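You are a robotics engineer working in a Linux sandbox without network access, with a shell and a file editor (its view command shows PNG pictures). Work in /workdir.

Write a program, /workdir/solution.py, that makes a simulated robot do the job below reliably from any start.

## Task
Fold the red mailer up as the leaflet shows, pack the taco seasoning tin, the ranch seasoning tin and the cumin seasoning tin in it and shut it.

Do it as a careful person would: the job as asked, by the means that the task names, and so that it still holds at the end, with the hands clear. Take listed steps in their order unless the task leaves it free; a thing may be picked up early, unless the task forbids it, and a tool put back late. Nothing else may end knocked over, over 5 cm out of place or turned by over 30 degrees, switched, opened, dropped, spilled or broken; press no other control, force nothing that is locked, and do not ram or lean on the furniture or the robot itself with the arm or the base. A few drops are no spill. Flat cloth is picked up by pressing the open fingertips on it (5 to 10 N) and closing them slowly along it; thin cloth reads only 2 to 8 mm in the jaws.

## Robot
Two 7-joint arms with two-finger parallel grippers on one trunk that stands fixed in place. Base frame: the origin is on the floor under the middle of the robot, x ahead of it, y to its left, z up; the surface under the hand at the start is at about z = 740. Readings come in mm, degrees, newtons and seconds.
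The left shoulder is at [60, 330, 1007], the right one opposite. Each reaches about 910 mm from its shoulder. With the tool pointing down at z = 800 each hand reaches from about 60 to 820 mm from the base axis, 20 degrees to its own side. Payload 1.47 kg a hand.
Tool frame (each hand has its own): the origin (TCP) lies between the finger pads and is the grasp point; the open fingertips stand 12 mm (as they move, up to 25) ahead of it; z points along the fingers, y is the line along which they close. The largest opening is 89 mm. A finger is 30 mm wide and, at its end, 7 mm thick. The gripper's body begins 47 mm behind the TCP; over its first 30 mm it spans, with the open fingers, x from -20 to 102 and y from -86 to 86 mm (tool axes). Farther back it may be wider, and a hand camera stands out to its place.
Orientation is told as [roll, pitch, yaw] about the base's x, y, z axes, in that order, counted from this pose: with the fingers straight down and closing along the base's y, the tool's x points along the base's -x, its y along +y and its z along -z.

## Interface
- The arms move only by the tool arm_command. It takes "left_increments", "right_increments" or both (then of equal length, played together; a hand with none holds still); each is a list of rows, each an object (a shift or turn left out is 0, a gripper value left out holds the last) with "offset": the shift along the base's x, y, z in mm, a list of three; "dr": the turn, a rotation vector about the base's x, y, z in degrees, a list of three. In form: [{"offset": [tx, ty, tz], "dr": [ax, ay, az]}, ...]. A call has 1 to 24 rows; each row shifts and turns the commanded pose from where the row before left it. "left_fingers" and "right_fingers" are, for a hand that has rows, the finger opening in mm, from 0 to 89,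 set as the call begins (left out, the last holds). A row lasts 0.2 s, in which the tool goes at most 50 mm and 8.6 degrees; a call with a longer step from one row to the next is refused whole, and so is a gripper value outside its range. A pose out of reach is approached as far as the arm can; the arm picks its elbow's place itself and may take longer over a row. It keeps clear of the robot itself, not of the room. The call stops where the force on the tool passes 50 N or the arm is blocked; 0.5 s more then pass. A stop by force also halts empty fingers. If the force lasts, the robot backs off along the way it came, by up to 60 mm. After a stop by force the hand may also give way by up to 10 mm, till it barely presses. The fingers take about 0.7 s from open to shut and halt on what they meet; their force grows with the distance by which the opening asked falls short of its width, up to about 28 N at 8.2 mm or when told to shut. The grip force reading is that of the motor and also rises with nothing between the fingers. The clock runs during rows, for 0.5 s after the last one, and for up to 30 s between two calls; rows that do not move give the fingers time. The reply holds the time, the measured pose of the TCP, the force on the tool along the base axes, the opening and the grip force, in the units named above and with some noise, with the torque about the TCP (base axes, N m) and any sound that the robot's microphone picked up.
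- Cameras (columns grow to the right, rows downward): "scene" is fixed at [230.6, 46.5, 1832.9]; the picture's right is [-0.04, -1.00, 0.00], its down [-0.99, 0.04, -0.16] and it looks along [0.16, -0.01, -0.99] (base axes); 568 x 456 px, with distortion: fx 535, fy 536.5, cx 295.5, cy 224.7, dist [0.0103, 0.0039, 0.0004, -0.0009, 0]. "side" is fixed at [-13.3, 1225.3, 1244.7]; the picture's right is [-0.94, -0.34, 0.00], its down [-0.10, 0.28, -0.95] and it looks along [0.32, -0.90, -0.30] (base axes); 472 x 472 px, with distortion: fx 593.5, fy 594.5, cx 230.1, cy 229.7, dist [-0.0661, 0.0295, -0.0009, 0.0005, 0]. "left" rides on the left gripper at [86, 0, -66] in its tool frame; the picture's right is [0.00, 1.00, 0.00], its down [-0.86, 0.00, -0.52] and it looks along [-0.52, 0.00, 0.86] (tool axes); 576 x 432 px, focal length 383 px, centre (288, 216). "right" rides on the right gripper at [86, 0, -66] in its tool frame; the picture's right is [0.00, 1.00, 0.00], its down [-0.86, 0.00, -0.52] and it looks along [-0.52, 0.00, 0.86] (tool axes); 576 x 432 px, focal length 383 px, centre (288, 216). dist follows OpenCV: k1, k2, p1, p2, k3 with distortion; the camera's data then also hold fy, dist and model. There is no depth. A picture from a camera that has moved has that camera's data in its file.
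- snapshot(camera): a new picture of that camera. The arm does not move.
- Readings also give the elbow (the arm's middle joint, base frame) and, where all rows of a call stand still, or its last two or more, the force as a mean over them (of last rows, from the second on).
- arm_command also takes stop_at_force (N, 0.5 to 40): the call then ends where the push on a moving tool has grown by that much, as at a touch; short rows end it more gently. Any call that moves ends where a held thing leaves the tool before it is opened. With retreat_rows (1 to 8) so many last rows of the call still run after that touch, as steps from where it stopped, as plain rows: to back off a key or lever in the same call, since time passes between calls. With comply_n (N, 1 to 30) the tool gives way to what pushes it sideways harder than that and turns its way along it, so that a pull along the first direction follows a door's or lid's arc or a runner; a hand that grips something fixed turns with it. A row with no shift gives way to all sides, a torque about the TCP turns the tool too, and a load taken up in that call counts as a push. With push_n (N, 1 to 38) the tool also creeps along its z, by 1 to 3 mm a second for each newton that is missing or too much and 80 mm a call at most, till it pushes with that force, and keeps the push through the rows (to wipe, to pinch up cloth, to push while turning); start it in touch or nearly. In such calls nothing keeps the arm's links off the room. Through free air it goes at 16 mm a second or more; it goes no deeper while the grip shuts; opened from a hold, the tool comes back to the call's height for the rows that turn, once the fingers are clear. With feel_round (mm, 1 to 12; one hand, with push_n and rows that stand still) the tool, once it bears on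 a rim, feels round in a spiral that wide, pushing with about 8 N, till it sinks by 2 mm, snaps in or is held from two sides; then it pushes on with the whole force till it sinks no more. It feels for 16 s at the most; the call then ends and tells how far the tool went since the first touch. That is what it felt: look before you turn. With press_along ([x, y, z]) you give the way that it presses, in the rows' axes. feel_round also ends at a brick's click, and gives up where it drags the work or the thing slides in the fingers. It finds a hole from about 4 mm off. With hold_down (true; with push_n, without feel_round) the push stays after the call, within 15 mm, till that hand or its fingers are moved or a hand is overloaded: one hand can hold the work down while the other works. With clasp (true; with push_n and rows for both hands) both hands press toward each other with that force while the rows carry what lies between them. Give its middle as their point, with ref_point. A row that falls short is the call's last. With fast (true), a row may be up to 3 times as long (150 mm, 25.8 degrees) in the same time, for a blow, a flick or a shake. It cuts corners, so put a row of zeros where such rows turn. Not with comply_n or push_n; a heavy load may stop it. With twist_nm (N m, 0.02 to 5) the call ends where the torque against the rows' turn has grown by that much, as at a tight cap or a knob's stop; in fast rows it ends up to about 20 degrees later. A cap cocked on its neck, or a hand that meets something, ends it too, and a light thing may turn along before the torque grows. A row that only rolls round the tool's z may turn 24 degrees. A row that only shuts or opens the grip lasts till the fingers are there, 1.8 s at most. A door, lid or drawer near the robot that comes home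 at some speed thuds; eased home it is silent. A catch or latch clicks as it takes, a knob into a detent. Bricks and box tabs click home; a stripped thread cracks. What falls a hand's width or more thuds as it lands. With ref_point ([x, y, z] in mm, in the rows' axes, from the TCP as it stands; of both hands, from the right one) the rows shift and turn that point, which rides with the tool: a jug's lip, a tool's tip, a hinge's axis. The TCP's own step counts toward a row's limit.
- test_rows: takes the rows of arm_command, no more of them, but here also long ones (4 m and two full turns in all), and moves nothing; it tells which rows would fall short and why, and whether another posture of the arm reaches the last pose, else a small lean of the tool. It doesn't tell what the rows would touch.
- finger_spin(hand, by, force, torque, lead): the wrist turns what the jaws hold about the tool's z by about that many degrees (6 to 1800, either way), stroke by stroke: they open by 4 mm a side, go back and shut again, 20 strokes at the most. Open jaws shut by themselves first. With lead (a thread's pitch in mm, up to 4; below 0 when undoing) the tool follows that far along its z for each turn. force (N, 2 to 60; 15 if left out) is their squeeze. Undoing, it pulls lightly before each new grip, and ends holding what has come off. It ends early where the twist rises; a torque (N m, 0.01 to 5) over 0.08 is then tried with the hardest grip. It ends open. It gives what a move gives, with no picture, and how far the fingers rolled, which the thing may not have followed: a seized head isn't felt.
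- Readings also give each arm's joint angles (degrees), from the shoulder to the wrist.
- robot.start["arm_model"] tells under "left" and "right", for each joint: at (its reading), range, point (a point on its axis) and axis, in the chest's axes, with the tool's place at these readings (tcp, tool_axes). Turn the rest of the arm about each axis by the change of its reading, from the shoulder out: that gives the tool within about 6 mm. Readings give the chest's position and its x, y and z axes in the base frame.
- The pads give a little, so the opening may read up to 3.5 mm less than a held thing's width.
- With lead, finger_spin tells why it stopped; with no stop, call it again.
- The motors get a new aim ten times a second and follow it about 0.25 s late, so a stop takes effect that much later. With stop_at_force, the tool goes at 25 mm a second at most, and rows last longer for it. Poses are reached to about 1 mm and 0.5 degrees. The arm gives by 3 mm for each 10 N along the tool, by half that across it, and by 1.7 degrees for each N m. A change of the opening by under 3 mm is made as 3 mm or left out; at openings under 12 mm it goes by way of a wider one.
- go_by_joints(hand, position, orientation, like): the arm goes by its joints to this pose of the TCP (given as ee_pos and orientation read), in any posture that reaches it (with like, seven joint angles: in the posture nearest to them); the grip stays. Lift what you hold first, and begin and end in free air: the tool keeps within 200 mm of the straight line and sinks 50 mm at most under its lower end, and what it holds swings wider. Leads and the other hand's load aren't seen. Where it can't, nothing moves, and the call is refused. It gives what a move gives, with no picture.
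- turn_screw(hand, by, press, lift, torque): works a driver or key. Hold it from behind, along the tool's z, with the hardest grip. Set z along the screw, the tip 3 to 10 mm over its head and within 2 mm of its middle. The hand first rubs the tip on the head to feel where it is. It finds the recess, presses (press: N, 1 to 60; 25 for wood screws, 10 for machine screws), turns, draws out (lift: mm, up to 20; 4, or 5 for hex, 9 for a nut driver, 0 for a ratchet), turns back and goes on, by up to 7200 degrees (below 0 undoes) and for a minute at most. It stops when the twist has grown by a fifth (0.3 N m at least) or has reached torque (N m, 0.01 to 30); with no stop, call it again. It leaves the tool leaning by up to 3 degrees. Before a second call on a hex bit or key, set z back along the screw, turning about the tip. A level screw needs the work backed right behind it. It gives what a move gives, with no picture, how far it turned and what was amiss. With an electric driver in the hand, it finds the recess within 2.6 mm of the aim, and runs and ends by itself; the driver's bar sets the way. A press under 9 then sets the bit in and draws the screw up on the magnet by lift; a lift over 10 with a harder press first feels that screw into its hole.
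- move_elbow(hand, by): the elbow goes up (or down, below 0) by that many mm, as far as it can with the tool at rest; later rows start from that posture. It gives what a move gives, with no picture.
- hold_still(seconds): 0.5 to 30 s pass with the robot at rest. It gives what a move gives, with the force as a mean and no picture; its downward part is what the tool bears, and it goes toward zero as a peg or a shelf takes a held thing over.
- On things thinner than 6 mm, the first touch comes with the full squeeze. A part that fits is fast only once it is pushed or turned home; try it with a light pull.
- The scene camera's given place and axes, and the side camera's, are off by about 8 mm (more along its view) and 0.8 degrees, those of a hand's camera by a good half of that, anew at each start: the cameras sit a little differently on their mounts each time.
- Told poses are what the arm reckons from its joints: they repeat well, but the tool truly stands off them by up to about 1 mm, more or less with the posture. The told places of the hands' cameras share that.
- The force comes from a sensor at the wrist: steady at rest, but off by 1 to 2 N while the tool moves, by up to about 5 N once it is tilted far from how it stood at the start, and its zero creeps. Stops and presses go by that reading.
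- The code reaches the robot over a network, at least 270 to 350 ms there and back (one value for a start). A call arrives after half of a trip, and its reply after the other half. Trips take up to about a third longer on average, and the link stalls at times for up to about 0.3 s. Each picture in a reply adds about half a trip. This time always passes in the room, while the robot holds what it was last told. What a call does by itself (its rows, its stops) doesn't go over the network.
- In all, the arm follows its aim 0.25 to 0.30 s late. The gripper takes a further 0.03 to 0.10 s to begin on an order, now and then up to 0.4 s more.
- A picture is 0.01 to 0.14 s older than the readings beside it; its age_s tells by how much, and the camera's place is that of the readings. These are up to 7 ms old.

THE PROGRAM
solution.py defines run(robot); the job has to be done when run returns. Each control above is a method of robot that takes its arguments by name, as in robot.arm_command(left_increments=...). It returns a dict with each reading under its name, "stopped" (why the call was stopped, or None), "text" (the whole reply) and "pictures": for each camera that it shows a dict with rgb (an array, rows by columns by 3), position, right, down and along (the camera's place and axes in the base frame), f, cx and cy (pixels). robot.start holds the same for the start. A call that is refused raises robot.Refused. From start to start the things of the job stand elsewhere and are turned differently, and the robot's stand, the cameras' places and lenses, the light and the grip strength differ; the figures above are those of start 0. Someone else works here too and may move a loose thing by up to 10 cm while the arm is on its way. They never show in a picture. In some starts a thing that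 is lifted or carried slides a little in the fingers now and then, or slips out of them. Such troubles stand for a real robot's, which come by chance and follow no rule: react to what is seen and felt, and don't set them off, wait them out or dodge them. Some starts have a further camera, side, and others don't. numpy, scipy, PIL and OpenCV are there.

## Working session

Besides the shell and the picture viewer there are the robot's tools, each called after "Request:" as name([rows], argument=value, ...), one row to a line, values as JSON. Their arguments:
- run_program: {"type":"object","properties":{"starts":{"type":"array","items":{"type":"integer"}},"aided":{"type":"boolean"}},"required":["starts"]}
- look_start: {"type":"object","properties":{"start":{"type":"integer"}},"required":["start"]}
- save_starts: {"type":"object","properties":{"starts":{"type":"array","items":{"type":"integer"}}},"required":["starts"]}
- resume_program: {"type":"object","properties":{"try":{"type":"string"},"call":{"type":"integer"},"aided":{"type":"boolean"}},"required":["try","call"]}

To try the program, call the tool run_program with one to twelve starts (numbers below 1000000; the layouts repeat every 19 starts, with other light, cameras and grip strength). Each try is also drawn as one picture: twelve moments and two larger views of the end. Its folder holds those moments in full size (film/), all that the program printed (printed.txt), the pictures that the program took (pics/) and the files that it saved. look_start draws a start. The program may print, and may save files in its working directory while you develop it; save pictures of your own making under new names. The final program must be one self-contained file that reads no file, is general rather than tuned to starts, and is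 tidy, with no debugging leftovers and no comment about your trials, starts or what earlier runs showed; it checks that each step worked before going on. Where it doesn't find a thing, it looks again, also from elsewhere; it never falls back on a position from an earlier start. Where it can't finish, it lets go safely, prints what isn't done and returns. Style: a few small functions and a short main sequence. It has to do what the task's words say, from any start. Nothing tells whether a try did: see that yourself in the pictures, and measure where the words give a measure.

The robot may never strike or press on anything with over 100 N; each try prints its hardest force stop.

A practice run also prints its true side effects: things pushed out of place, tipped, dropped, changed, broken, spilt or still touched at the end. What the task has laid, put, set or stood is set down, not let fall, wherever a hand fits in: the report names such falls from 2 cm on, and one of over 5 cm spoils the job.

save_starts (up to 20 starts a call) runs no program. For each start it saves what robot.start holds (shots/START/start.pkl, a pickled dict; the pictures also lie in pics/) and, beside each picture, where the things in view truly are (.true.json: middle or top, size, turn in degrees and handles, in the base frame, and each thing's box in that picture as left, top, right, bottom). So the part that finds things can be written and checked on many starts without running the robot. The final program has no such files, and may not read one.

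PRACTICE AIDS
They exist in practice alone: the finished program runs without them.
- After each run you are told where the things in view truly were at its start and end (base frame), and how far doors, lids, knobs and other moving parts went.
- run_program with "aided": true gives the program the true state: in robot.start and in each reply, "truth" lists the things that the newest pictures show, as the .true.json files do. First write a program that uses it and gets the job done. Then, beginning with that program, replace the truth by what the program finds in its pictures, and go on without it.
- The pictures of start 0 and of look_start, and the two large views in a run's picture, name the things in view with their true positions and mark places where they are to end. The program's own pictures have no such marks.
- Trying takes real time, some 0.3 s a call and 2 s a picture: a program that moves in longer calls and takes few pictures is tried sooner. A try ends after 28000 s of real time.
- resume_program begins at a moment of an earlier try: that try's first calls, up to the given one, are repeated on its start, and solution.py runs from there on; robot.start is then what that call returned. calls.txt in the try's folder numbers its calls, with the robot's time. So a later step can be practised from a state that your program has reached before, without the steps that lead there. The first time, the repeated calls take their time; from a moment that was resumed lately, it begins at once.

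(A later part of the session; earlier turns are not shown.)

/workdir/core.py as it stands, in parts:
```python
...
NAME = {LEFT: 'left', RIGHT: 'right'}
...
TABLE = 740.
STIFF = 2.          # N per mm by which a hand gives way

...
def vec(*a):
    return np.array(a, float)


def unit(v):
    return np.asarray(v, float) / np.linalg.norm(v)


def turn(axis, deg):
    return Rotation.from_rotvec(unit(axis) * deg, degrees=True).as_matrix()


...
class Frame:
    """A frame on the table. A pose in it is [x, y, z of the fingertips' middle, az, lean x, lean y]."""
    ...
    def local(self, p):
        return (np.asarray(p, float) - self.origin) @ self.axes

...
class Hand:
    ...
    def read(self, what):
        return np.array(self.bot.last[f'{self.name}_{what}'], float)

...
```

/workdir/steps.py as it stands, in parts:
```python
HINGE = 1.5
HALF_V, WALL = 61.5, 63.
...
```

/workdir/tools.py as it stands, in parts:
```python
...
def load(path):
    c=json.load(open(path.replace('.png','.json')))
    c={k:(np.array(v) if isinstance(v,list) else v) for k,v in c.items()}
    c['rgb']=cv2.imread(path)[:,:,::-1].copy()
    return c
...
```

View /workdir/v/a.png

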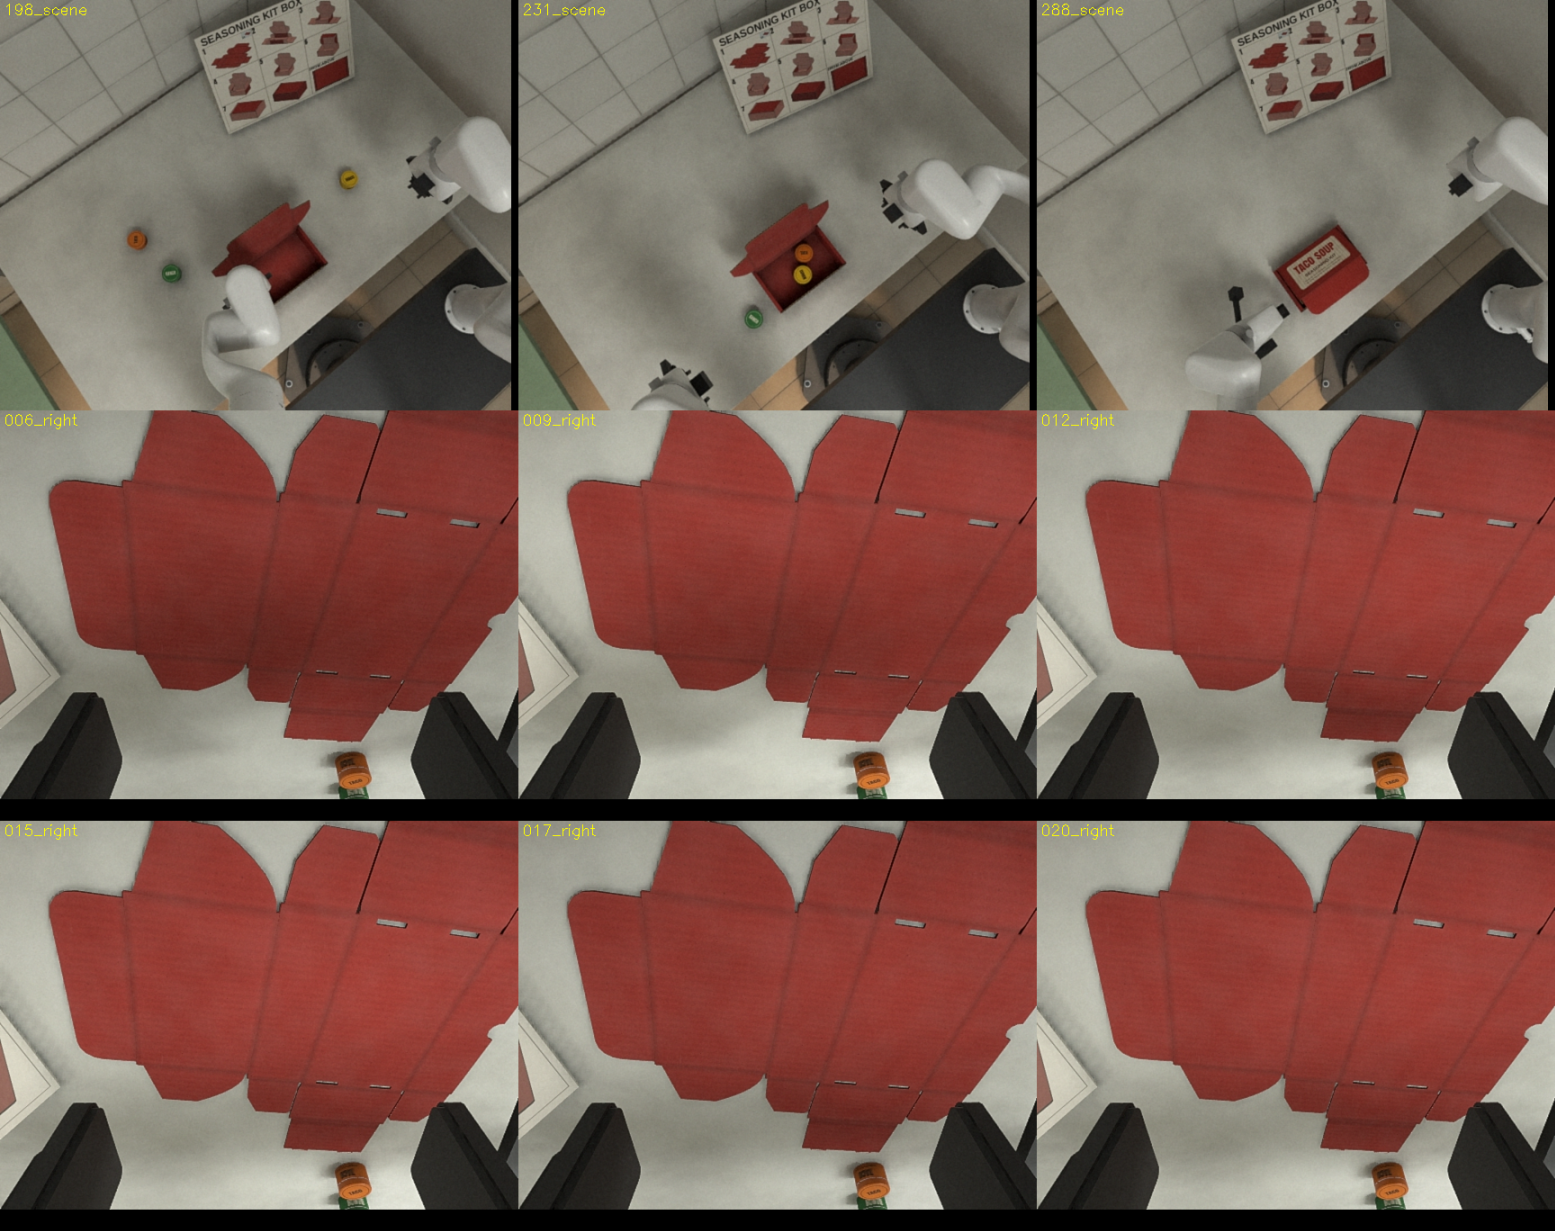

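```bash
cd /workdir && cat lib.py | sed -n 1,75p; python3 - <<'E'
import pickle,json,numpy as np
xe=[185,230,330,275,305,283,335,232,232,250,290,268,222,220,282,225,225,205,185]
for n in range(19):
    s=pickle.load(open(f'shots/{n}/start.pkl','rb')); T={}
    import glob
    for p in glob.glob(f'shots/{n}/pics/*.true.json'):
        for t in json.load(open(p))['things']: T[t['name']]=t
    m=T['red mailer']; o=[]
    for k in('taco','ranch','cumin'):
        t=T.get(k+' seasoning tin')
        if t: c=t['centre']; o.append('%s(%d,%d)d%d'%(k[0],c[0],c[1],np.hypot(c[0]-60,abs(c[1])-330)))
    print(n,xe[n],m['centre'][:2],m['yaw'],*o,np.round(s['pictures']['scene']['position']),round(s['pictures']['scene']['f']),[k for k in T if 'mailer' not in k and 'tin' not in k],np.round(s['left_joint angles']).astype(int),np.round(s['right_joint angles']).astype(int))
E
```

```text
import numpy as np
from scipy.spatial.transform import Rotation as Rot
DOWN = np.diag([-1.,1,-1])
def rot(axis,deg): 
    a=np.array(axis,float); return Rot.from_rotvec(a/np.linalg.norm(a)*deg,degrees=True).as_matrix()
def ori2R(o): return Rot.from_euler('xyz',o,degrees=True).as_matrix()@DOWN
def unit(v): v=np.array(v,float); return v/np.linalg.norm(v)
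X,Y,Z=np.eye(3)
def tipz(w): return float(np.interp(w,[0,30,45,60,75,89],[23.3,22.9,21.5,19.3,15.7,10.3]))
SHORT={'back wall':'B','front wall':'F','lid':'Lid','tuck flap':'T','outer wall':'o','wall top':'t','inner wall':'i','back ear':'be','front ear':'fe','lid wing':'w'}
import time
JP=np.array([[0,0,0],[0,0,0],[0,0,293],[52.5,0,293],[-25,0,635.5],[-25,0,635.5],[-101,0,732.5],[-101,0,882.3]],float)
JR=np.array([[-175,175],[-116,118],[-175,175],[-3,181],[-175,175],[-95,178],[-175,175]],float)
SIDE={'right':1,'left':-1}
def fk(h,q):
    R=np.eye(3); t=np.array([60,-330.*SIDE[h],1007]); P=[];A=[]
    for i,d in enumerate(np.radians(q)):
        c,sn=np.cos(d),np.sin(d)
        if i%2: a=Y; r=np.array([[c,0,sn],[0,1,0],[-sn,0,c]])
        else: a=Z*SIDE[h]; sn*=SIDE[h]; r=np.array([[c,-sn,0],[sn,c,0],[0,0,1]])
        P.append(R@JP[i]+t); A.append(R@a); t=t+R@(JP[i]-r@JP[i]); R=R@r
    return R@JP[7]+t,R@np.diag([-1.,-1,1]),np.array(P),np.array(A)
def ik(h,p,R,q0=None,it=50):
    if q0 is None:
        az=np.degrees(np.arctan2(p[1]+330*SIDE[h],p[0]-60))*SIDE[h]
        best=None
        for j7 in(-120,0,120):
            q,e=ik(h,p,R,[az,0,0,115,0,65,j7],it)
            if best is None or e<best[1]-.1: best=(q,e)
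        return best
    q=np.array(q0,float); pref=q.copy(); pref[2]*=.5
    for k in range(it):
        p1,R1,P,A=fk(h,q)
        e=np.r_[(p-p1)/200,Rot.from_matrix(R@R1.T).as_rotvec()]
        J=np.vstack([np.cross(A,p1-P).T/200,A.T]); Jp=J.T@np.linalg.inv(J@J.T+1e-4*np.eye(6))
        g=np.radians(pref-q)*np.array([.3,.3,1,.1,.1,.1,0])
        dq=Jp@e+(np.eye(7)-Jp@J)@g*.5*(k<it-8)
        dq*=min(1,.3/max(1e-9,np.abs(dq).max()))
        q=np.clip(q+np.degrees(dq),JR[:,0],JR[:,1])
    return q,np.linalg.norm(e)*200
def R2ori(R): return [float(x) for x in Rot.from_matrix(R@DOWN).as_euler('xyz',degrees=True)]
class Bot:
    def __init__(s,robot):
        s.r=robot; s.last=robot.start; s.cmd={}; s.w={}
        for h in('left','right'): s.sync(h); s.w[h]=s.last[h+'_width']
        s.o=np.array([0,0,740.]); s.B=np.eye(3); s.n=0; s.t0=time.time()
    def sync(s,h): s.cmd[h]=(np.array(s.last[h+'_ee_pos']),ori2R(s.last[h+'_orientation']))
    def truth(s): return {t['name']:t for t in s.last.get('truth',[])}
    def frame(s):
        m=s.truth()['red mailer']; s.o=np.array([*m['centre'][:2],740.]); s.B=rot(Z,m['yaw'])
    def pose(s,tip,yaw,lean=(0,0),w=0):
        """tip in box frame; yaw as base yaw when box yaw=-90; lean=(toward u, toward v) of the hand's body in degrees"""
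        R=rot(Z,yaw+90)@DOWN
        l=np.hypot(*lean)
        if l>0: R=rot([-lean[1],lean[0],0],l)@R
        R=s.B@R
        return s.o+s.B@np.array(tip,float)-R[:,2]*tipz(w),R
    def rows(s,path,mm,deg):
        """path: list of dict hand->(p,R)"""
        hands=sorted({h for q in path for h in q}); cur={h:s.cmd[h] for h in hands}; out={h:[] for h in hands}
        for q in path:
            d={}
            for h in hands:
                p,R=q.get(h,cur[h]); d[h]=(p-cur[h][0],Rot.from_matrix(R@cur[h][1].T).as_rotvec(degrees=True)); cur[h]=(p,R)
            n=max(1,int(np.ceil(max(max(np.linalg.norm(a)/mm,np.linalg.norm(b)/deg) for a,b in d.values())-1e-6)))
            for h in hands: out[h]+=[{'offset':[float(x) for x in d[h][0]/n],'dr':[float(x) for x in d[h][1]/n]}]*n
        return out,cur
    def move(s,path,mm=30,deg=7,fingers=None,tag='',**kw):
        out,cur=s.rows(path,mm,deg); n=len(next(iter(out.values())))
        for k in range(0,n,24):
            a={h+'_increments':out[h][k:k+24] for h in out}
            for h,f in (fingers or {}).items(): a[h+'_fingers']=f; s.w[h]=f
            s.last=s.r.arm_command(**a,**kw); s.n+=1
            x=[l for l in s.last['text'].split('\n') if l and 'joints allow' not in l and not l.startswith(('t:','left_','right_','chest','truth'))]
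            if x: print('   TEXT',' | '.join(x)[:300])
0 185 [348.0, 26.0] -111.0 t(397,313)d337 r(399,408)d347 c(370,-227)d326 [ 231.   46. 1833.] 535 [] [-63 -25  46 116  18  83 158] [  29    0    4  113    0   67 -147]
1 230 [394.0, 101.0] -98.0 t(573,354)d513 r(733,273)d675 c(562,-131)d540 [ 348.   27. 1760.] 462 [] [-67 -38  45 119  26  90 152] [  24    4   12  104   -1   72 -143]
2 330 [512.0, -2.0] -111.0 t(701,188)d656 r(651,357)d591 c(817,-230)d763 [ 650.  -40. 1830.] 372 [] [  83  -33  -47  117  -24   88 -138] [  48  -16  -10  116   -3   80 -141]
3 275 [440.0, -52.0] -125.0 t(580,203)d535 r(726,166)d685 c(509,-378)d451 [ 382.  -41. 1765.] 434 [] [  39  -14  -14  126   -4   68 -153] [  77  -37  -44  124  -25   85 -139]
4 305 [481.0, -57.0] -66.0 t(615,215)d566 r(585,406)d530 c(695,-182)d652 [ 315.   89. 1826.] 565 [] [  38  -19  -14  117   -5   81 -155] [  42   -7  -13  121   -2   66 -151]
5 283 [408.0, 124.0] -108.0 t(572,380)d514 r(684,246)d629 c(446,-171)d417 [ 291.   17. 1791.] 459 [] [-68 -33  43 120  22  86 149] [  38   -6    4  108    0   78 -138]
6 335 [526.0, 24.0] -160.0 t(690,234)d637 r(460,229)d412 c(751,-235)d697 [ 252.   95. 1757.] 486 [] [  69  -28  -46  120  -20   81 -150] [  84  -16  -52  122  -14   69 -142]
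7 232 [537.0, 122.0] 143.0 t(724,380)d665 r(344,408)d294 c(529,-196)d487 [ 348.  275. 1742.] 422 [] [  74   68 -116  115   59  102  130] [  29    2    6  112    0   65 -145]
8 232 [438.0, -17.0] -73.0 t(508,432)d459 r(462,239)d412 c(623,-175)d583 [ 270.  -67. 1788.] 446 [] [  59  -36  -33  124  -18   87 -148] [  29   -5    0  115    0   70 -150]
9 250 [451.0, -59.0] -70.0 t(486,201)d445 r(614,218)d565 c(638,-244)d584 [ 337. -121. 1735.] 486 [] [  39  -16  -14  115   -4   80 -154] [  81  -31  -46  117  -22   86 -139]
10 290 [393.0, -57.0] -108.0 t(600,96)d588 r(631,195)d586 c(492,-385)d435 [ 339. -189. 1865.] 427 [] [  39  -15  -14  124   -4   71 -153] [  88  -45  -55  122  -35   88 -135]
11 268 [448.0, 17.0] -97.0 t(744,251)d688 r(614,229)d563 c(521,-308)d461 [ 373.  115. 1966.] 497 [] [-56 -15   8 121   2  75 131] [  83  -22  -52  124  -18   71 -141]
12 222 [446.0, -113.0] 19.0 t(594,209)d547 r(573,353)d513 c(591,-260)d535 [ 486.   70. 1862.] 355 [] [  37  -21  -15  119   -6   82 -156] [  14   -3   -2  117    0   66 -167]
13 220 [345.0, -13.0] -109.0 t(675,61)d671 r(526,261)d471 c(567,-297)d508 [ 355. -281. 1777.] 500 [] [  40  -13  -14  119   -3   73 -152] [  83  -27  -49  117  -20   82 -139]
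14 282 [385.0, 10.0] -88.0 t(709,197)d662 r(582,234)d530 c(635,-228)d583 [ 266.  130. 1772.] 414 [] [  76  -33  -55  127  -28   76 -147] [  86  -21  -52  114  -17   79 -140]
15 225 [414.0, -156.0] -79.0 t(489,248)d436 r(602,123)d580 c(572,-413)d518 [ 318. -356. 1713.] 495 [] [  42  -12  -14  113   -3   78 -152] [  65  -30  -47  124  -22   79 -154]
16 225 [359.0, -114.0] -72.0 t(547,151)d518 r(658,150)d624 c(662,-400)d606 [ 324. -438. 1763.] 476 [] [  28   -4    3  110    0   74 -149] [ 101  -26  -86  112  -27   73 -155]
17 205 [462.0, 13.0] 151.0 t(493,207)d450 r(469,316)d409 c(585,-276)d527 [ 568.  204. 2161.] 624 [] [  38  -22  -16  128   -6   74 -156] [  83  -20  -50  117  -15   76 -141]
18 185 [329.0, -117.0] -73.0 t(413,299)d354 r(422,157)d401 c(464,-384)d407 [ 196.   18. 1795.] 479 [] [ -24   17   42   99  -12   69 -158] [  78  -30  -59  130  -27   70 -147]
```

```bash
cd /workdir && mkdir -p old && cp core.py steps.py dbg.py e.py old/ && cat > see.py <<'E'


# ---------------------------------------------------------------- the mailer's shape

def rect(u0, u1, v0, v1):
    return [(u0, v0), (u1, v0), (u1, v1), (u0, v1)]


def mirrored(half):
    return half + [(-u, v) for u, v in half[::-1]]


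def cut_blank():
    """Each panel of the flat blank: its parent, a point of its crease, the way it points and its convex pieces."""
    panels = {'base': (None, (0, HALF_V), (0, -1), [rect(-103.3, 103.3, -HALF_V, HALF_V)]),
              'front': ('base', (0, -HALF_V), (0, -1), [rect(-100, 100, -113, -HALF_V), rect(-100, -10, -124.4, -113), rect(10, 100, -124.4, -113)]),
              'back': ('base', (0, HALF_V), (0, 1), [rect(-100, 100, HALF_V, 124.4)]),
              'lid': ('back', (0, 124.4), (0, 1), [rect(-92, 92, 124.4, 244)]),
              'tuck': ('lid', (0, 244), (0, 1), [mirrored([(91, 244), (91, 285), (86, 298), (72, 304)])])}
    ear = [(100, 64), (158, 64), (158, 107), (132, 122), (100, 124)]
    wing = [(92, 126), (110, 135), (120, 143), (130, 155), (140, 171), (147, 182), (147, 224), (92, 243)]
    for side, name in NAME.items():
        for part, parent, u, pieces in (('front ear', 'front', 100, [[(u, -v) for u, v in ear]]), ('back ear', 'back', 100, [ear]),
                                        ('wing', 'lid', 92, [wing]), ('wall', 'base', 103.3, [rect(103.3, 166.4, -HALF_V, HALF_V)]),
                                        ('top', name + ' wall', 166.4, [rect(166.4, 173.1, -HALF_V, HALF_V)]),
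                                        ('flap', name + ' top', 173.1, [rect(173.1, 235, -59, 59), rect(235, 238, 22, 46), rect(235, 238, -46, -22)])):
            panels[f'{name} {part}'] = parent, (u * side, 0), (side, 0), [np.array(piece) * (side, 1) for piece in pieces]
    return panels


class Shape:
    """The mailer as hinged panels. Its state is x, y, yaw and then each panel's angle."""

    def __init__(self):
        self.panels = cut_blank()
        self.names = list(self.panels)
        self.moves = np.eye(len(self.names), dtype=bool)
        self.pieces, edges = [], []
        for k, (parent, _, _, pieces) in enumerate(self.panels.values()):
            if parent:
                self.moves[k] |= self.moves[self.names.index(parent)]
            for piece in pieces:
                corners = np.c_[piece, np.zeros(len(piece))]
                self.pieces.append((k, ConvexHull(np.r_[corners, corners + Z * CARD]).equations.round(6)))
                for a, b in zip(corners, np.roll(corners, 1, 0)):
                    n = int(np.linalg.norm(b - a) // 4) + 1
                    points = a + np.outer(np.arange(n) + .5, b - a) / n
                    edges += [np.r_[k, p + Z * z, unit(b - a), p + Z * (z - HINGE) - corners.mean(0)] for p in points for z in (0, CARD)]
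        self.pieces = [(k, np.unique(planes, axis=0)) for k, planes in self.pieces]
        edges = np.array(edges)
        self.owner, self.edges = edges[:, 0].astype(int), edges[:, 1:].reshape(-1, 3, 3)

    def place(self, state):
        self.origin = vec(*state[:2], TABLE)
        frames, self.creases = {None: (turn(Z, state[2]), self.origin)}, []
        for (name, (parent, point, way, _)), angle in zip(self.panels.items(), state[3:]):
            (R, t), point, axis = frames[parent], vec(*point, HINGE), vec(way[1], -way[0], 0)
            folded = R @ turn(axis, angle)
            frames[name] = folded, t + (R - folded) @ point
            self.creases.append((R @ point + t, R @ axis))
        self.R, self.t = (np.array([frames[name][i] for name in self.names]) for i in (0, 1))
        return self

    def covers(self, eye, rays):
        hit = np.zeros(len(rays), bool)
        for k, planes in self.pieces:
            normals = planes[:, :3] @ self.R[k].T
            rate = normals @ rays.T + 1e-12
            reach = (normals @ (self.t[k] - eye) - planes[:, 3])[:, None] / rate
            hit |= np.where(rate < 0, reach, 0).max(0) < np.where(rate > 0, reach, np.inf).min(0)
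        return hit

    def outline(self, eye):
        """The points of the outline as seen from eye, their outward normals and their panels."""
        points, along, out = np.einsum('nij,nkj->kni', self.R[self.owner], self.edges)
        points = points + self.t[self.owner]
        normals = units(np.cross(points - eye, along))
        normals *= np.sign((normals * out).sum(1))[:, None]
        free = ~self.covers(eye, points + .1 * normals - eye)
        return points[free], normals[free], self.owner[free]

    def slopes(self, points, normals, owner):
        """How far these points move along their normals for a unit of each part of the state."""
        swing = [np.cross(points - point, normals) @ axis for point, axis in [(self.origin, Z)] + self.creases]
        return np.c_[normals[:, :2], np.radians(swing).T * np.c_[np.ones(len(owner)), self.moves[owner]]]


# ---------------------------------------------------------------- pictures

class View:
    """A picture, its colours balanced, with its camera. The camera's errors are shared by all its views."""

    def __init__(self, picture, gain, error):
        self.picture, self.error = picture, error
        self.rgb = np.asarray(picture['rgb'], np.float32) * gain
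        self.K = np.array([[picture['f'], 0, picture['cx']], [0, picture.get('fy', picture['f']), picture['cy']], [0, 0, 1.]])
        self.dist = np.array(picture.get('dist', np.zeros(5)), float)
        self.told = np.array([picture[k] for k in ('right', 'down', 'along')], float).T
        self.redness = cv2.GaussianBlur(self.rgb @ np.float32([1, -2, 1]), (0, 0), .7)
        self.red = self.redness > .16 * (self.rgb.sum(2) + 30)
        self.trace()

    def eye(self):
        return self.picture['position'] + self.told @ self.error[:3]

    def axes(self):
        return self.told @ Rotation.from_rotvec(self.error[3:], degrees=True).as_matrix()

    def sights(self, pixels):
        flat = cv2.undistortPoints(np.reshape(pixels, (-1, 1, 2)).astype(float), self.K, self.dist)[:, 0]
        return units(np.c_[flat, np.ones(len(flat))])

    def on_plane(self, pixels, z):
        rays = self.sights(pixels) @ self.axes().T
        return self.eye() + rays * (TABLE + z - self.eye()[2]) / rays[:, 2:]

    def pixels(self, points):
        p = (points - self.eye()) @ self.axes()
        x, y = np.moveaxis(np.clip(p[..., :2] / np.maximum(p[..., 2:], 1), -2, 2), -1, 0)
        (k1, k2, p1, p2, _), r = self.dist, x * x + y * y
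        bent = 1 + r * (k1 + r * k2) + 2 * (p1 * y + p2 * x)
        return np.stack([x * bent + p2 * r, y * bent + p1 * r], -1) * self.K.diagonal()[:2] + self.K[:2, 2]

    def trace(self):
        """Find the outline of all that is red, to a fraction of a pixel."""
        outlines, _ = cv2.findContours(self.red.astype(np.uint8), cv2.RETR_EXTERNAL, cv2.CHAIN_APPROX_NONE)
        at = np.concatenate([np.full((1, 2), -9.)] + [o[::2, 0] for o in outlines if len(o) > 30])
        normal = -units(np.stack([sample(cv2.Sobel(self.redness, -1, *d, ksize=5), at[None])[0] for d in ((1, 0), (0, 1))], 1))
        for _ in range(2):
            across = sample(self.redness, at[:, None] + np.linspace(-3, 3, 13)[:, None] * normal[:, None])
            inside, outside = across[:, :2].mean(1), across[:, -2:].mean(1)
            share = np.clip((across.T - outside) / np.maximum(inside - outside, 1), 0, 1).mean(0)
            at = at + (share[:, None] - .5) * 6.5 * normal
        good = (inside - outside > .5 * np.maximum(inside, 10)) & (at > 3).all(1) & (at < np.array(self.red.shape[::-1]) - 4).all(1)
        rays = self.sights(at)
        self.rays, self.normals = rays[good], units(self.sights(at + normal) - rays)[good]


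def sample(image, pixels, outside=0):
    return cv2.remap(image, pixels.astype(np.float32), None, cv2.INTER_LINEAR, borderValue=(outside,) * 3)


def white_balance(picture):
    rgb = np.asarray(picture['rgb'], np.float32).reshape(-1, 3) + 1
    grey = np.median(rgb[(rgb.min(1) > .65 * rgb.max(1)) & (rgb.max(1) < 250)], 0)
    return grey.mean() / grey


def ground(x, y, z=0):
    return np.stack(np.broadcast_arrays(np.asarray(x)[:, None], y, TABLE + z), -1)


def match(view, shape, width):
    """Pair the picture's outline with the shape's: the pairs' gaps in mm, their weights and slopes."""
    eye, axes = view.eye(), view.axes()
    points, normals, owner = shape.outline(eye)
    rays, bend = view.rays @ axes.T, 2 * width / np.linalg.norm(shape.origin - eye)
    _, k = cKDTree(np.c_[units(points - eye), normals * bend]).query(np.c_[rays, view.normals @ axes.T * bend])
    points, normals, owner = points[k], normals[k], owner[k]
    depth = np.linalg.norm(points - eye, axis=1)
    pixel, miss = depth / view.K[0, 0], eye + rays * depth[:, None] - points
    gaps = (miss * normals).sum(1)
    far = np.hypot(gaps, np.maximum(np.linalg.norm(miss, axis=1) - np.abs(gaps) - 3, 0)) / np.hypot(width, pixel)
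    fits = np.maximum(1 - far ** 2, 0) ** 2 * ((view.normals @ axes.T * normals).sum(1) > .6)
    camera = -np.c_[normals @ view.told, np.radians(np.cross(points - eye, normals) @ axes)]
    return gaps, fits * pixel * 2.2, 1 / (20 * (.25 + .1 * pixel ** 2)), shape.slopes(points, normals, owner), camera


def fit(shape, views, prior, doubt, widths=(24, 16, 10, 7, 5, 3.5, 2.5, 2), errors=()):
    """The state whose outline fits the views best, and the length of outline that it explains.
    errors lists camera errors, each with its doubt, that are to be fitted too."""
    prior = np.concatenate([prior] + [np.zeros(6)] * len(errors))
    stiff = np.concatenate([doubt] + [d for _, d in errors]) ** -2.
    n = len(doubt)
    state = np.concatenate([prior[:n]] + [e for e, _ in errors])
    for width in widths:
        shape.place(state)
        H, g, length = np.diag(stiff), stiff * (prior - state), 0
        for view in views:
            gaps, lengths, trust, slopes, camera = match(view, shape, width)
            J = np.concatenate([slopes] + [camera * (e is view.error) for e, _ in errors], 1)
            weighed = J.T * lengths * trust / max(1, width / 6) ** 2
            H, g, length = H + weighed @ J, g + weighed @ gaps, length + lengths.sum()
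        state = state + np.linalg.solve(H, g)
        for k, (error, _) in enumerate(errors):
            error[:] = state[n + 6 * k:][:6]
    return state[:n], length


def search(shape, view, state, reach, yaws, cell=5.):
    """The shift and turn of a state that lays its outline best on what is red in a view."""
    near, wide = np.arange(-340, 341, cell), np.arange(-340 - reach, 341 + reach, cell)
    red = sample(view.red.astype(np.float32), view.pixels(ground(state[0] + wide, state[1] + wide)))
    rays = ground(state[0] + near, state[1] + near).reshape(-1, 3) - view.eye()
    inside = shape.place(state).covers(view.eye(), rays).reshape(len(near), -1).astype(np.float32)
    pattern, middle = 2 * inside - cv2.dilate(inside, np.ones((13, 13))), len(near) // 2
    found = []
    for yaw in yaws:
        turned = cv2.warpAffine(pattern, cv2.getRotationMatrix2D((middle, middle), yaw, 1), pattern.shape)
        _, score, _, (j, i) = cv2.minMaxLoc(cv2.matchTemplate(red, turned, cv2.TM_CCORR))
        found.append((score, i * cell - reach, j * cell - reach, yaw))
    return np.r_[state[:3] + max(found)[1:], state[3:]]
E
python3 - <<'E'
import re
s=open('/workdir/core.py').read()
s=s.replace("import numpy as np\nfrom scipy.spatial.transform","import cv2\nimport numpy as np\nfrom scipy.spatial import ConvexHull, cKDTree\nfrom scipy.spatial.transform")
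s=s.replace("STIFF = 2.","CARD, HINGE, HALF_V, WALL = 3., 1.5, 61.5, 63.\nSTIFF = 2.")
s=s.replace("def turn(axis","def units(rows):\n    return rows / (np.linalg.norm(rows, axis=1)[:, None] + 1e-12)\n\n\ndef turn(axis")
open('/workdir/core.py','w').write(s)
E
cat > vt.py <<'E'
import json,glob,pickle,time,sys,os
import tools
exec(open('/workdir/core.py').read()+open('/workdir/see.py').read())
shape=Shape()
def truth(n):
    T={}
    for p in glob.glob(f'shots/{n}/pics/*.true.json'):
        for t in json.load(open(p))['things']: T[t['name']]=t
    return T
def draw(v,state,s=2,box=None):
    im=cv2.resize(np.asarray(v.picture['rgb'])[:,:,::-1],None,fx=s,fy=s,interpolation=cv2.INTER_CUBIC)
    P=shape.place(state).outline(v.eye())[0]
    for p in v.pixels(P): cv2.circle(im,tuple(np.round(((p+.5)*s-.5)*16).astype(int).tolist()),12,(255,255,0),-1,cv2.LINE_AA,4)
    if len(v.rays):
        for p in v.pixels(v.eye()+v.rays@v.axes().T*100): cv2.circle(im,tuple(np.round(((p+.5)*s-.5)*16).astype(int).tolist()),8,(0,255,0),-1,cv2.LINE_AA,4)
    return im
def grid(ims,cols,out='v/a.png'):
    h=max(i.shape[0] for i in ims); w=max(i.shape[1] for i in ims)
    ims=[np.pad(i,((0,h-i.shape[0]),(0,w-i.shape[1]),(0,0))) for i in ims]
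    while len(ims)%cols: ims.append(np.zeros_like(ims[0]))
    cv2.imwrite(out,np.vstack([np.hstack(ims[k:k+cols]) for k in range(0,len(ims),cols)]))
FLAT=np.r_[30,30,10,[.01]*17]
SD={'scene':vec(8,8,14,.8,.8,.8),'left':vec(4,4,6,.45,.45,.45),'right':vec(4,4,6,.45,.45,.45)}
E
cat > t4.py <<'E'
from vt import *
ims=[]
for n in range(19):
    s=pickle.load(open(f'shots/{n}/start.pkl','rb')); m=truth(n)['red mailer']
    t0=time.process_time()
    V={c:View(s['pictures'][c],white_balance(s['pictures'][c]),np.zeros(6)) for c in('scene','left','right')}
    t1=time.process_time()
    st=search(shape,V['scene'],np.r_[450,0,0,np.zeros(17)],250,np.arange(-180,180,6)); t2=time.process_time()
    s1,L=fit(shape,[V['scene']],st,FLAT); t3=time.process_time()
    s2,L2=fit(shape,list(V.values()),s1,FLAT,errors=[(V[c].error,SD[c]) for c in V],widths=(24,16,10,7,5,3.5,2.5,2,2)); t4=time.process_time()
    tr=np.r_[m['centre'][:2],m['yaw']]
    print(n,np.round(st[:3]-tr),np.round(s1[:3]-tr,1),round(L),np.round(s2[:3]-tr,1),round(L2),*[np.round(V[c].error,1) for c in V],np.round(np.diff([t0,t1,t2,t3,t4]),2))
    if n in(0,7): ims+=[draw(v,s2,1) for v in V.values()]
grid(ims,3)
E
python3 t4.py
```

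```text
0 [ 2. -6.  3.] [ 5.8 -6.3  0.4] 733 [-0.3  0.3 -0. ] 2054 [ -1.9   8.4 -11.1   0.2  -0.2   0.3] [ 0.4  2.8 -6.2 -0.8  0.4 -0.3] [-1.  -0.6  8.3 -0.2 -0.3  0.2] [0.14 0.2  0.04 0.21]
1 [ 1. 19.  2.] [-1.7 18.4  0.2] 982 [-2.5  0.7 -0.7] 2258 [ 3.8  7.5 -3.2 -0.1  0.8  0.9] [ 2.5  1.2 -8.7  0.   0.9 -0. ] [-0.6  1.   6.5 -0.4  0.3  0.5] [0.2  0.19 0.05 0.22]
2 [-2. 17. -3.] [-1.4 12.3 -1. ] 1105 [ 0.4 -2.3 -0.7] 3514 [-3.1  2.4 -8.7 -0.  -0.5 -0.3] [-0.2 -0.4 -4.  -0.3 -0.2  0.1] [ 1.3 -0.1  2.8 -0.4 -0.4 -0.4] [0.22 0.18 0.05 0.19]
3 [ 0. -3. -1.] [-0.4 -3.7  0.6] 1228 [ 0.1 -3.   0. ] 2544 [ 0.9 -2.7 -3.9 -0.1 -0.   0.6] [ 0.5 -0.9 -3.8 -0.   0.3 -0.4] [-0.2 -1.5 10.2 -0.4 -0.1  0.5] [0.21 0.18 0.05 0.1 ]
4 [-6.  7.  0.] [-5.6  3.2  0.8] 378 [4.9 0.  0.4] 2707 [  2.4  -2.5 -19.6   0.6   0.1   0.3] [ 2.4  2.1 -4.  -0.2  0.3  0.1] [-1.7 -0.1 -4.9 -0.7  0.3  0. ] [0.12 0.18 0.05 0.19]
5 [ 2. -4.  0.] [ 3.2 -7.9  0.6] 500 [ 0.9  2.5 -0.2] 2267 [ -1.6   1.4 -18.    0.1  -0.2   0.1] [ 1.5  1.5 -8.1 -0.6  0.5  0.2] [-2.   1.   1.6 -0.7 -0.1  0.1] [0.21 0.18 0.05 0.1 ]
6 [ 9.  1. -2.] [ 6.8 -0.9 -0.1] 541 [ 3.4  0.4 -0.1] 2524 [ -8.7  -0.9 -16.7  -0.    0.5   0. ] [ 3.1  0.5  6.2  0.1  0.4 -0.3] [-5.4 -0.4 -7.3 -0.1  0.   0.3] [0.11 0.19 0.05 0.1 ]
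7 [ 3. 13.  1.] [-1.1 15.   1.3] 501 [2.  2.3 0.1] 1768 [ -1.8   0.9 -14.2   0.4   0.6   1. ] [ 5.5  0.8 -1.6 -0.5  0.   0.1] [-6.  -1.   2.4 -0.7  0.2 -0.4] [0.11 0.18 0.04 0.09]
8 [ 2. 12.  1.] [7.2 5.2 1.7] 505 [ 2.  -0.2  0.5] 2395 [  1.6  -2.1 -23.   -0.4   0.2   0.3] [ 0.9  2.3 -8.5 -0.1 -0.1  0.1] [-0.5  1.4 -6.3 -0.3 -0.  -0.3] [0.11 0.18 0.05 0.19]
9 [-6.  4. -2.] [ 1.8 -5.7  1.2] 400 [5.2 1.5 1. ] 2792 [  0.3   0.9 -23.5   0.4  -0.1   0.2] [ 3.8  1.7 -2.6 -0.9  0.2  0.2] [-3.5  1.  -6.  -0.3 -0.1 -0.3] [0.21 0.18 0.05 0.19]
10 [7. 2. 0.] [ 9.1 -5.3  0.1] 634 [ 3.2  0.9 -0. ] 2341 [  3.3   2.6 -24.3  -0.   -0.   -0. ] [ 1.1 -1.   3.  -0.4  0.7 -0. ] [-0.7  0.7  3.4 -0.7  0.   0.5] [0.21 0.18 0.04 0.1 ]
11 [-8. 18.  1.] [-9.6 18.1 -0.3] 1105 [-5.4 -3.6 -0. ] 1892 [ 2.6 -0.9 -2.5  0.7  0.5 -0.3] [0. 0. 0. 0. 0. 0.] [ 1.   1.8 -5.8  0.1 -0.6 -0.3] [0.11 0.19 0.04 0.09]
12 [-11.  -7.  -1.] [-6.5 -6.   0.7] 980 [ 2.3 -2.3  0.7] 2352 [  1.9   3.4 -13.2   0.2  -0.6   0.1] [ 6.3  0.1 -3.2 -0.6 -0.7 -0.2] [-7.1  3.7 -7.8 -0.2 -0.1 -0.3] [0.11 0.18 0.05 0.1 ]
13 [-15.  13.   1.] [-10.3   9.1   0.2] 724 [-2.1 -0.8  0.1] 2229 [  3.5  -1.6 -12.5  -0.3   0.6  -0.1] [ 1.9  1.7 -1.8 -0.6  0.5  0.2] [-1.4 -1.  -5.2 -0.4 -0.4 -0.3] [0.11 0.18 0.05 0.2 ]
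14 [  5. -15.  -2.] [  3.4 -15.9   0.7] 1303 [ 0.7  3.  -0. ] 2482 [-5.3  5.  -2.7 -0.2 -0.5  0.8] [-1.2 -2.9 -1.1  0.2  0.6 -0.3] [-0.9  2.5  5.5 -0.2  0.1  0.8] [0.21 0.18 0.05 0.1 ]
15 [-4. -4.  1.] [-3.8 -3.9 -0.3] 751 [-1.9 -3.2 -0.1] 1970 [ 6.1  1.  -0.5  0.1 -0.3 -0.2] [ 2.9  1.6 -2.8 -0.4 -0.5 -0.5] [-1.9  0.3 -9.5 -0.2 -0.3  0.1] [0.11 0.18 0.05 0.19]
16 [1. 9. 0.] [ 5.7  1.4 -0.8] 389 [-1.4  0.  -0.3] 1763 [  2.9   3.5 -23.7   0.1  -0.2  -0.4] [ 1.7  2.7 -8.5 -0.3 -0.  -0.2] [ 0.1  1.4 -5.9 -0.2 -0.5  0.1] [0.21 0.18 0.05 0.1 ]
17 [18. -3. -1.] [14.8 -1.1  0.7] 769 [ 0.5 -1.1  0.5] 2276 [  2.7   7.3 -12.5   0.5   0.4   0.2] [ 0.6  1.2 -1.9  0.  -0.5  0.2] [-2.7  1.4 -6.4 -0.3  0.3 -0.4] [0.11 0.18 0.05 0.1 ]
18 [1. 2. 1.] [2.  2.9 0.1] 512 [-3.4 -0.6 -0.1] 1878 [  5.6   1.6 -16.7   0.1  -0.    0.2] [ 4.4  0.7  7.4 -0.1  0.4  0. ] [-3.3 -0.1 -4.  -0.4 -0.6 -0.2] [0.11 0.18 0.05 0.1 ]
```

```bash
cd /workdir && cat > t5.py <<'E'
from vt import *
pts=[]
for n in range(19):
    s=pickle.load(open(f'shots/{n}/start.pkl','rb'))
    V={c:View(s['pictures'][c],white_balance(s['pictures'][c]),np.zeros(6)) for c in('scene','left','right')}
    st=search(shape,V['scene'],np.r_[450,0,0,np.zeros(17)],250,np.arange(-180,180,6))
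    s1,L=fit(shape,[V['scene']],st,FLAT)
    s2,L2=fit(shape,list(V.values()),s1,FLAT,errors=[(V[c].error,SD[c]) for c in V],widths=(24,16,10,7,5,3.5,2.5,2,2))
    F=Frame(*s2[:3])
    for c,v in V.items():
        r=v.rays@v.axes().T; nn=v.normals@v.axes().T
        up=(nn[:,2]>0)
        P=v.eye()+r*((TABLE+np.where(up,3,0)-v.eye()[2])/r[:,2])[:,None]
        d=np.linalg.norm(P-v.eye(),axis=1)
        pts+=[np.c_[F.local(P)[:,:2],d,np.full(len(d),c=='scene'),up]]
P=np.vstack(pts); np.save('v/pts.npy',P)
S=4
im=np.full((460*S,260*S*2,3),255,np.uint8)
def px(u,v,k): return (int(round((abs(u)+260*k)*S)),int(round((320-v)*S)))
for u,v,d,sc,up in P:
    if abs(u)<255 and -135<v<315 and (sc or d<520): cv2.circle(im,px(u,v,int(sc)),0,(0,0,0) if up else (0,150,0),-1)
for k in(0,1):
  for _,_,_,pcs in shape.panels.values():
    for p in pcs:
        p=np.array(p,float)
        if p[:,0].max()>0:
            p[:,0]=np.maximum(p[:,0],0); cv2.polylines(im,[np.array([px(*q,k) for q in p])],True,(0,0,255),1)
cv2.imwrite('v/a.png',im)
E
python3 t5.py
```

```text
(no output)
```

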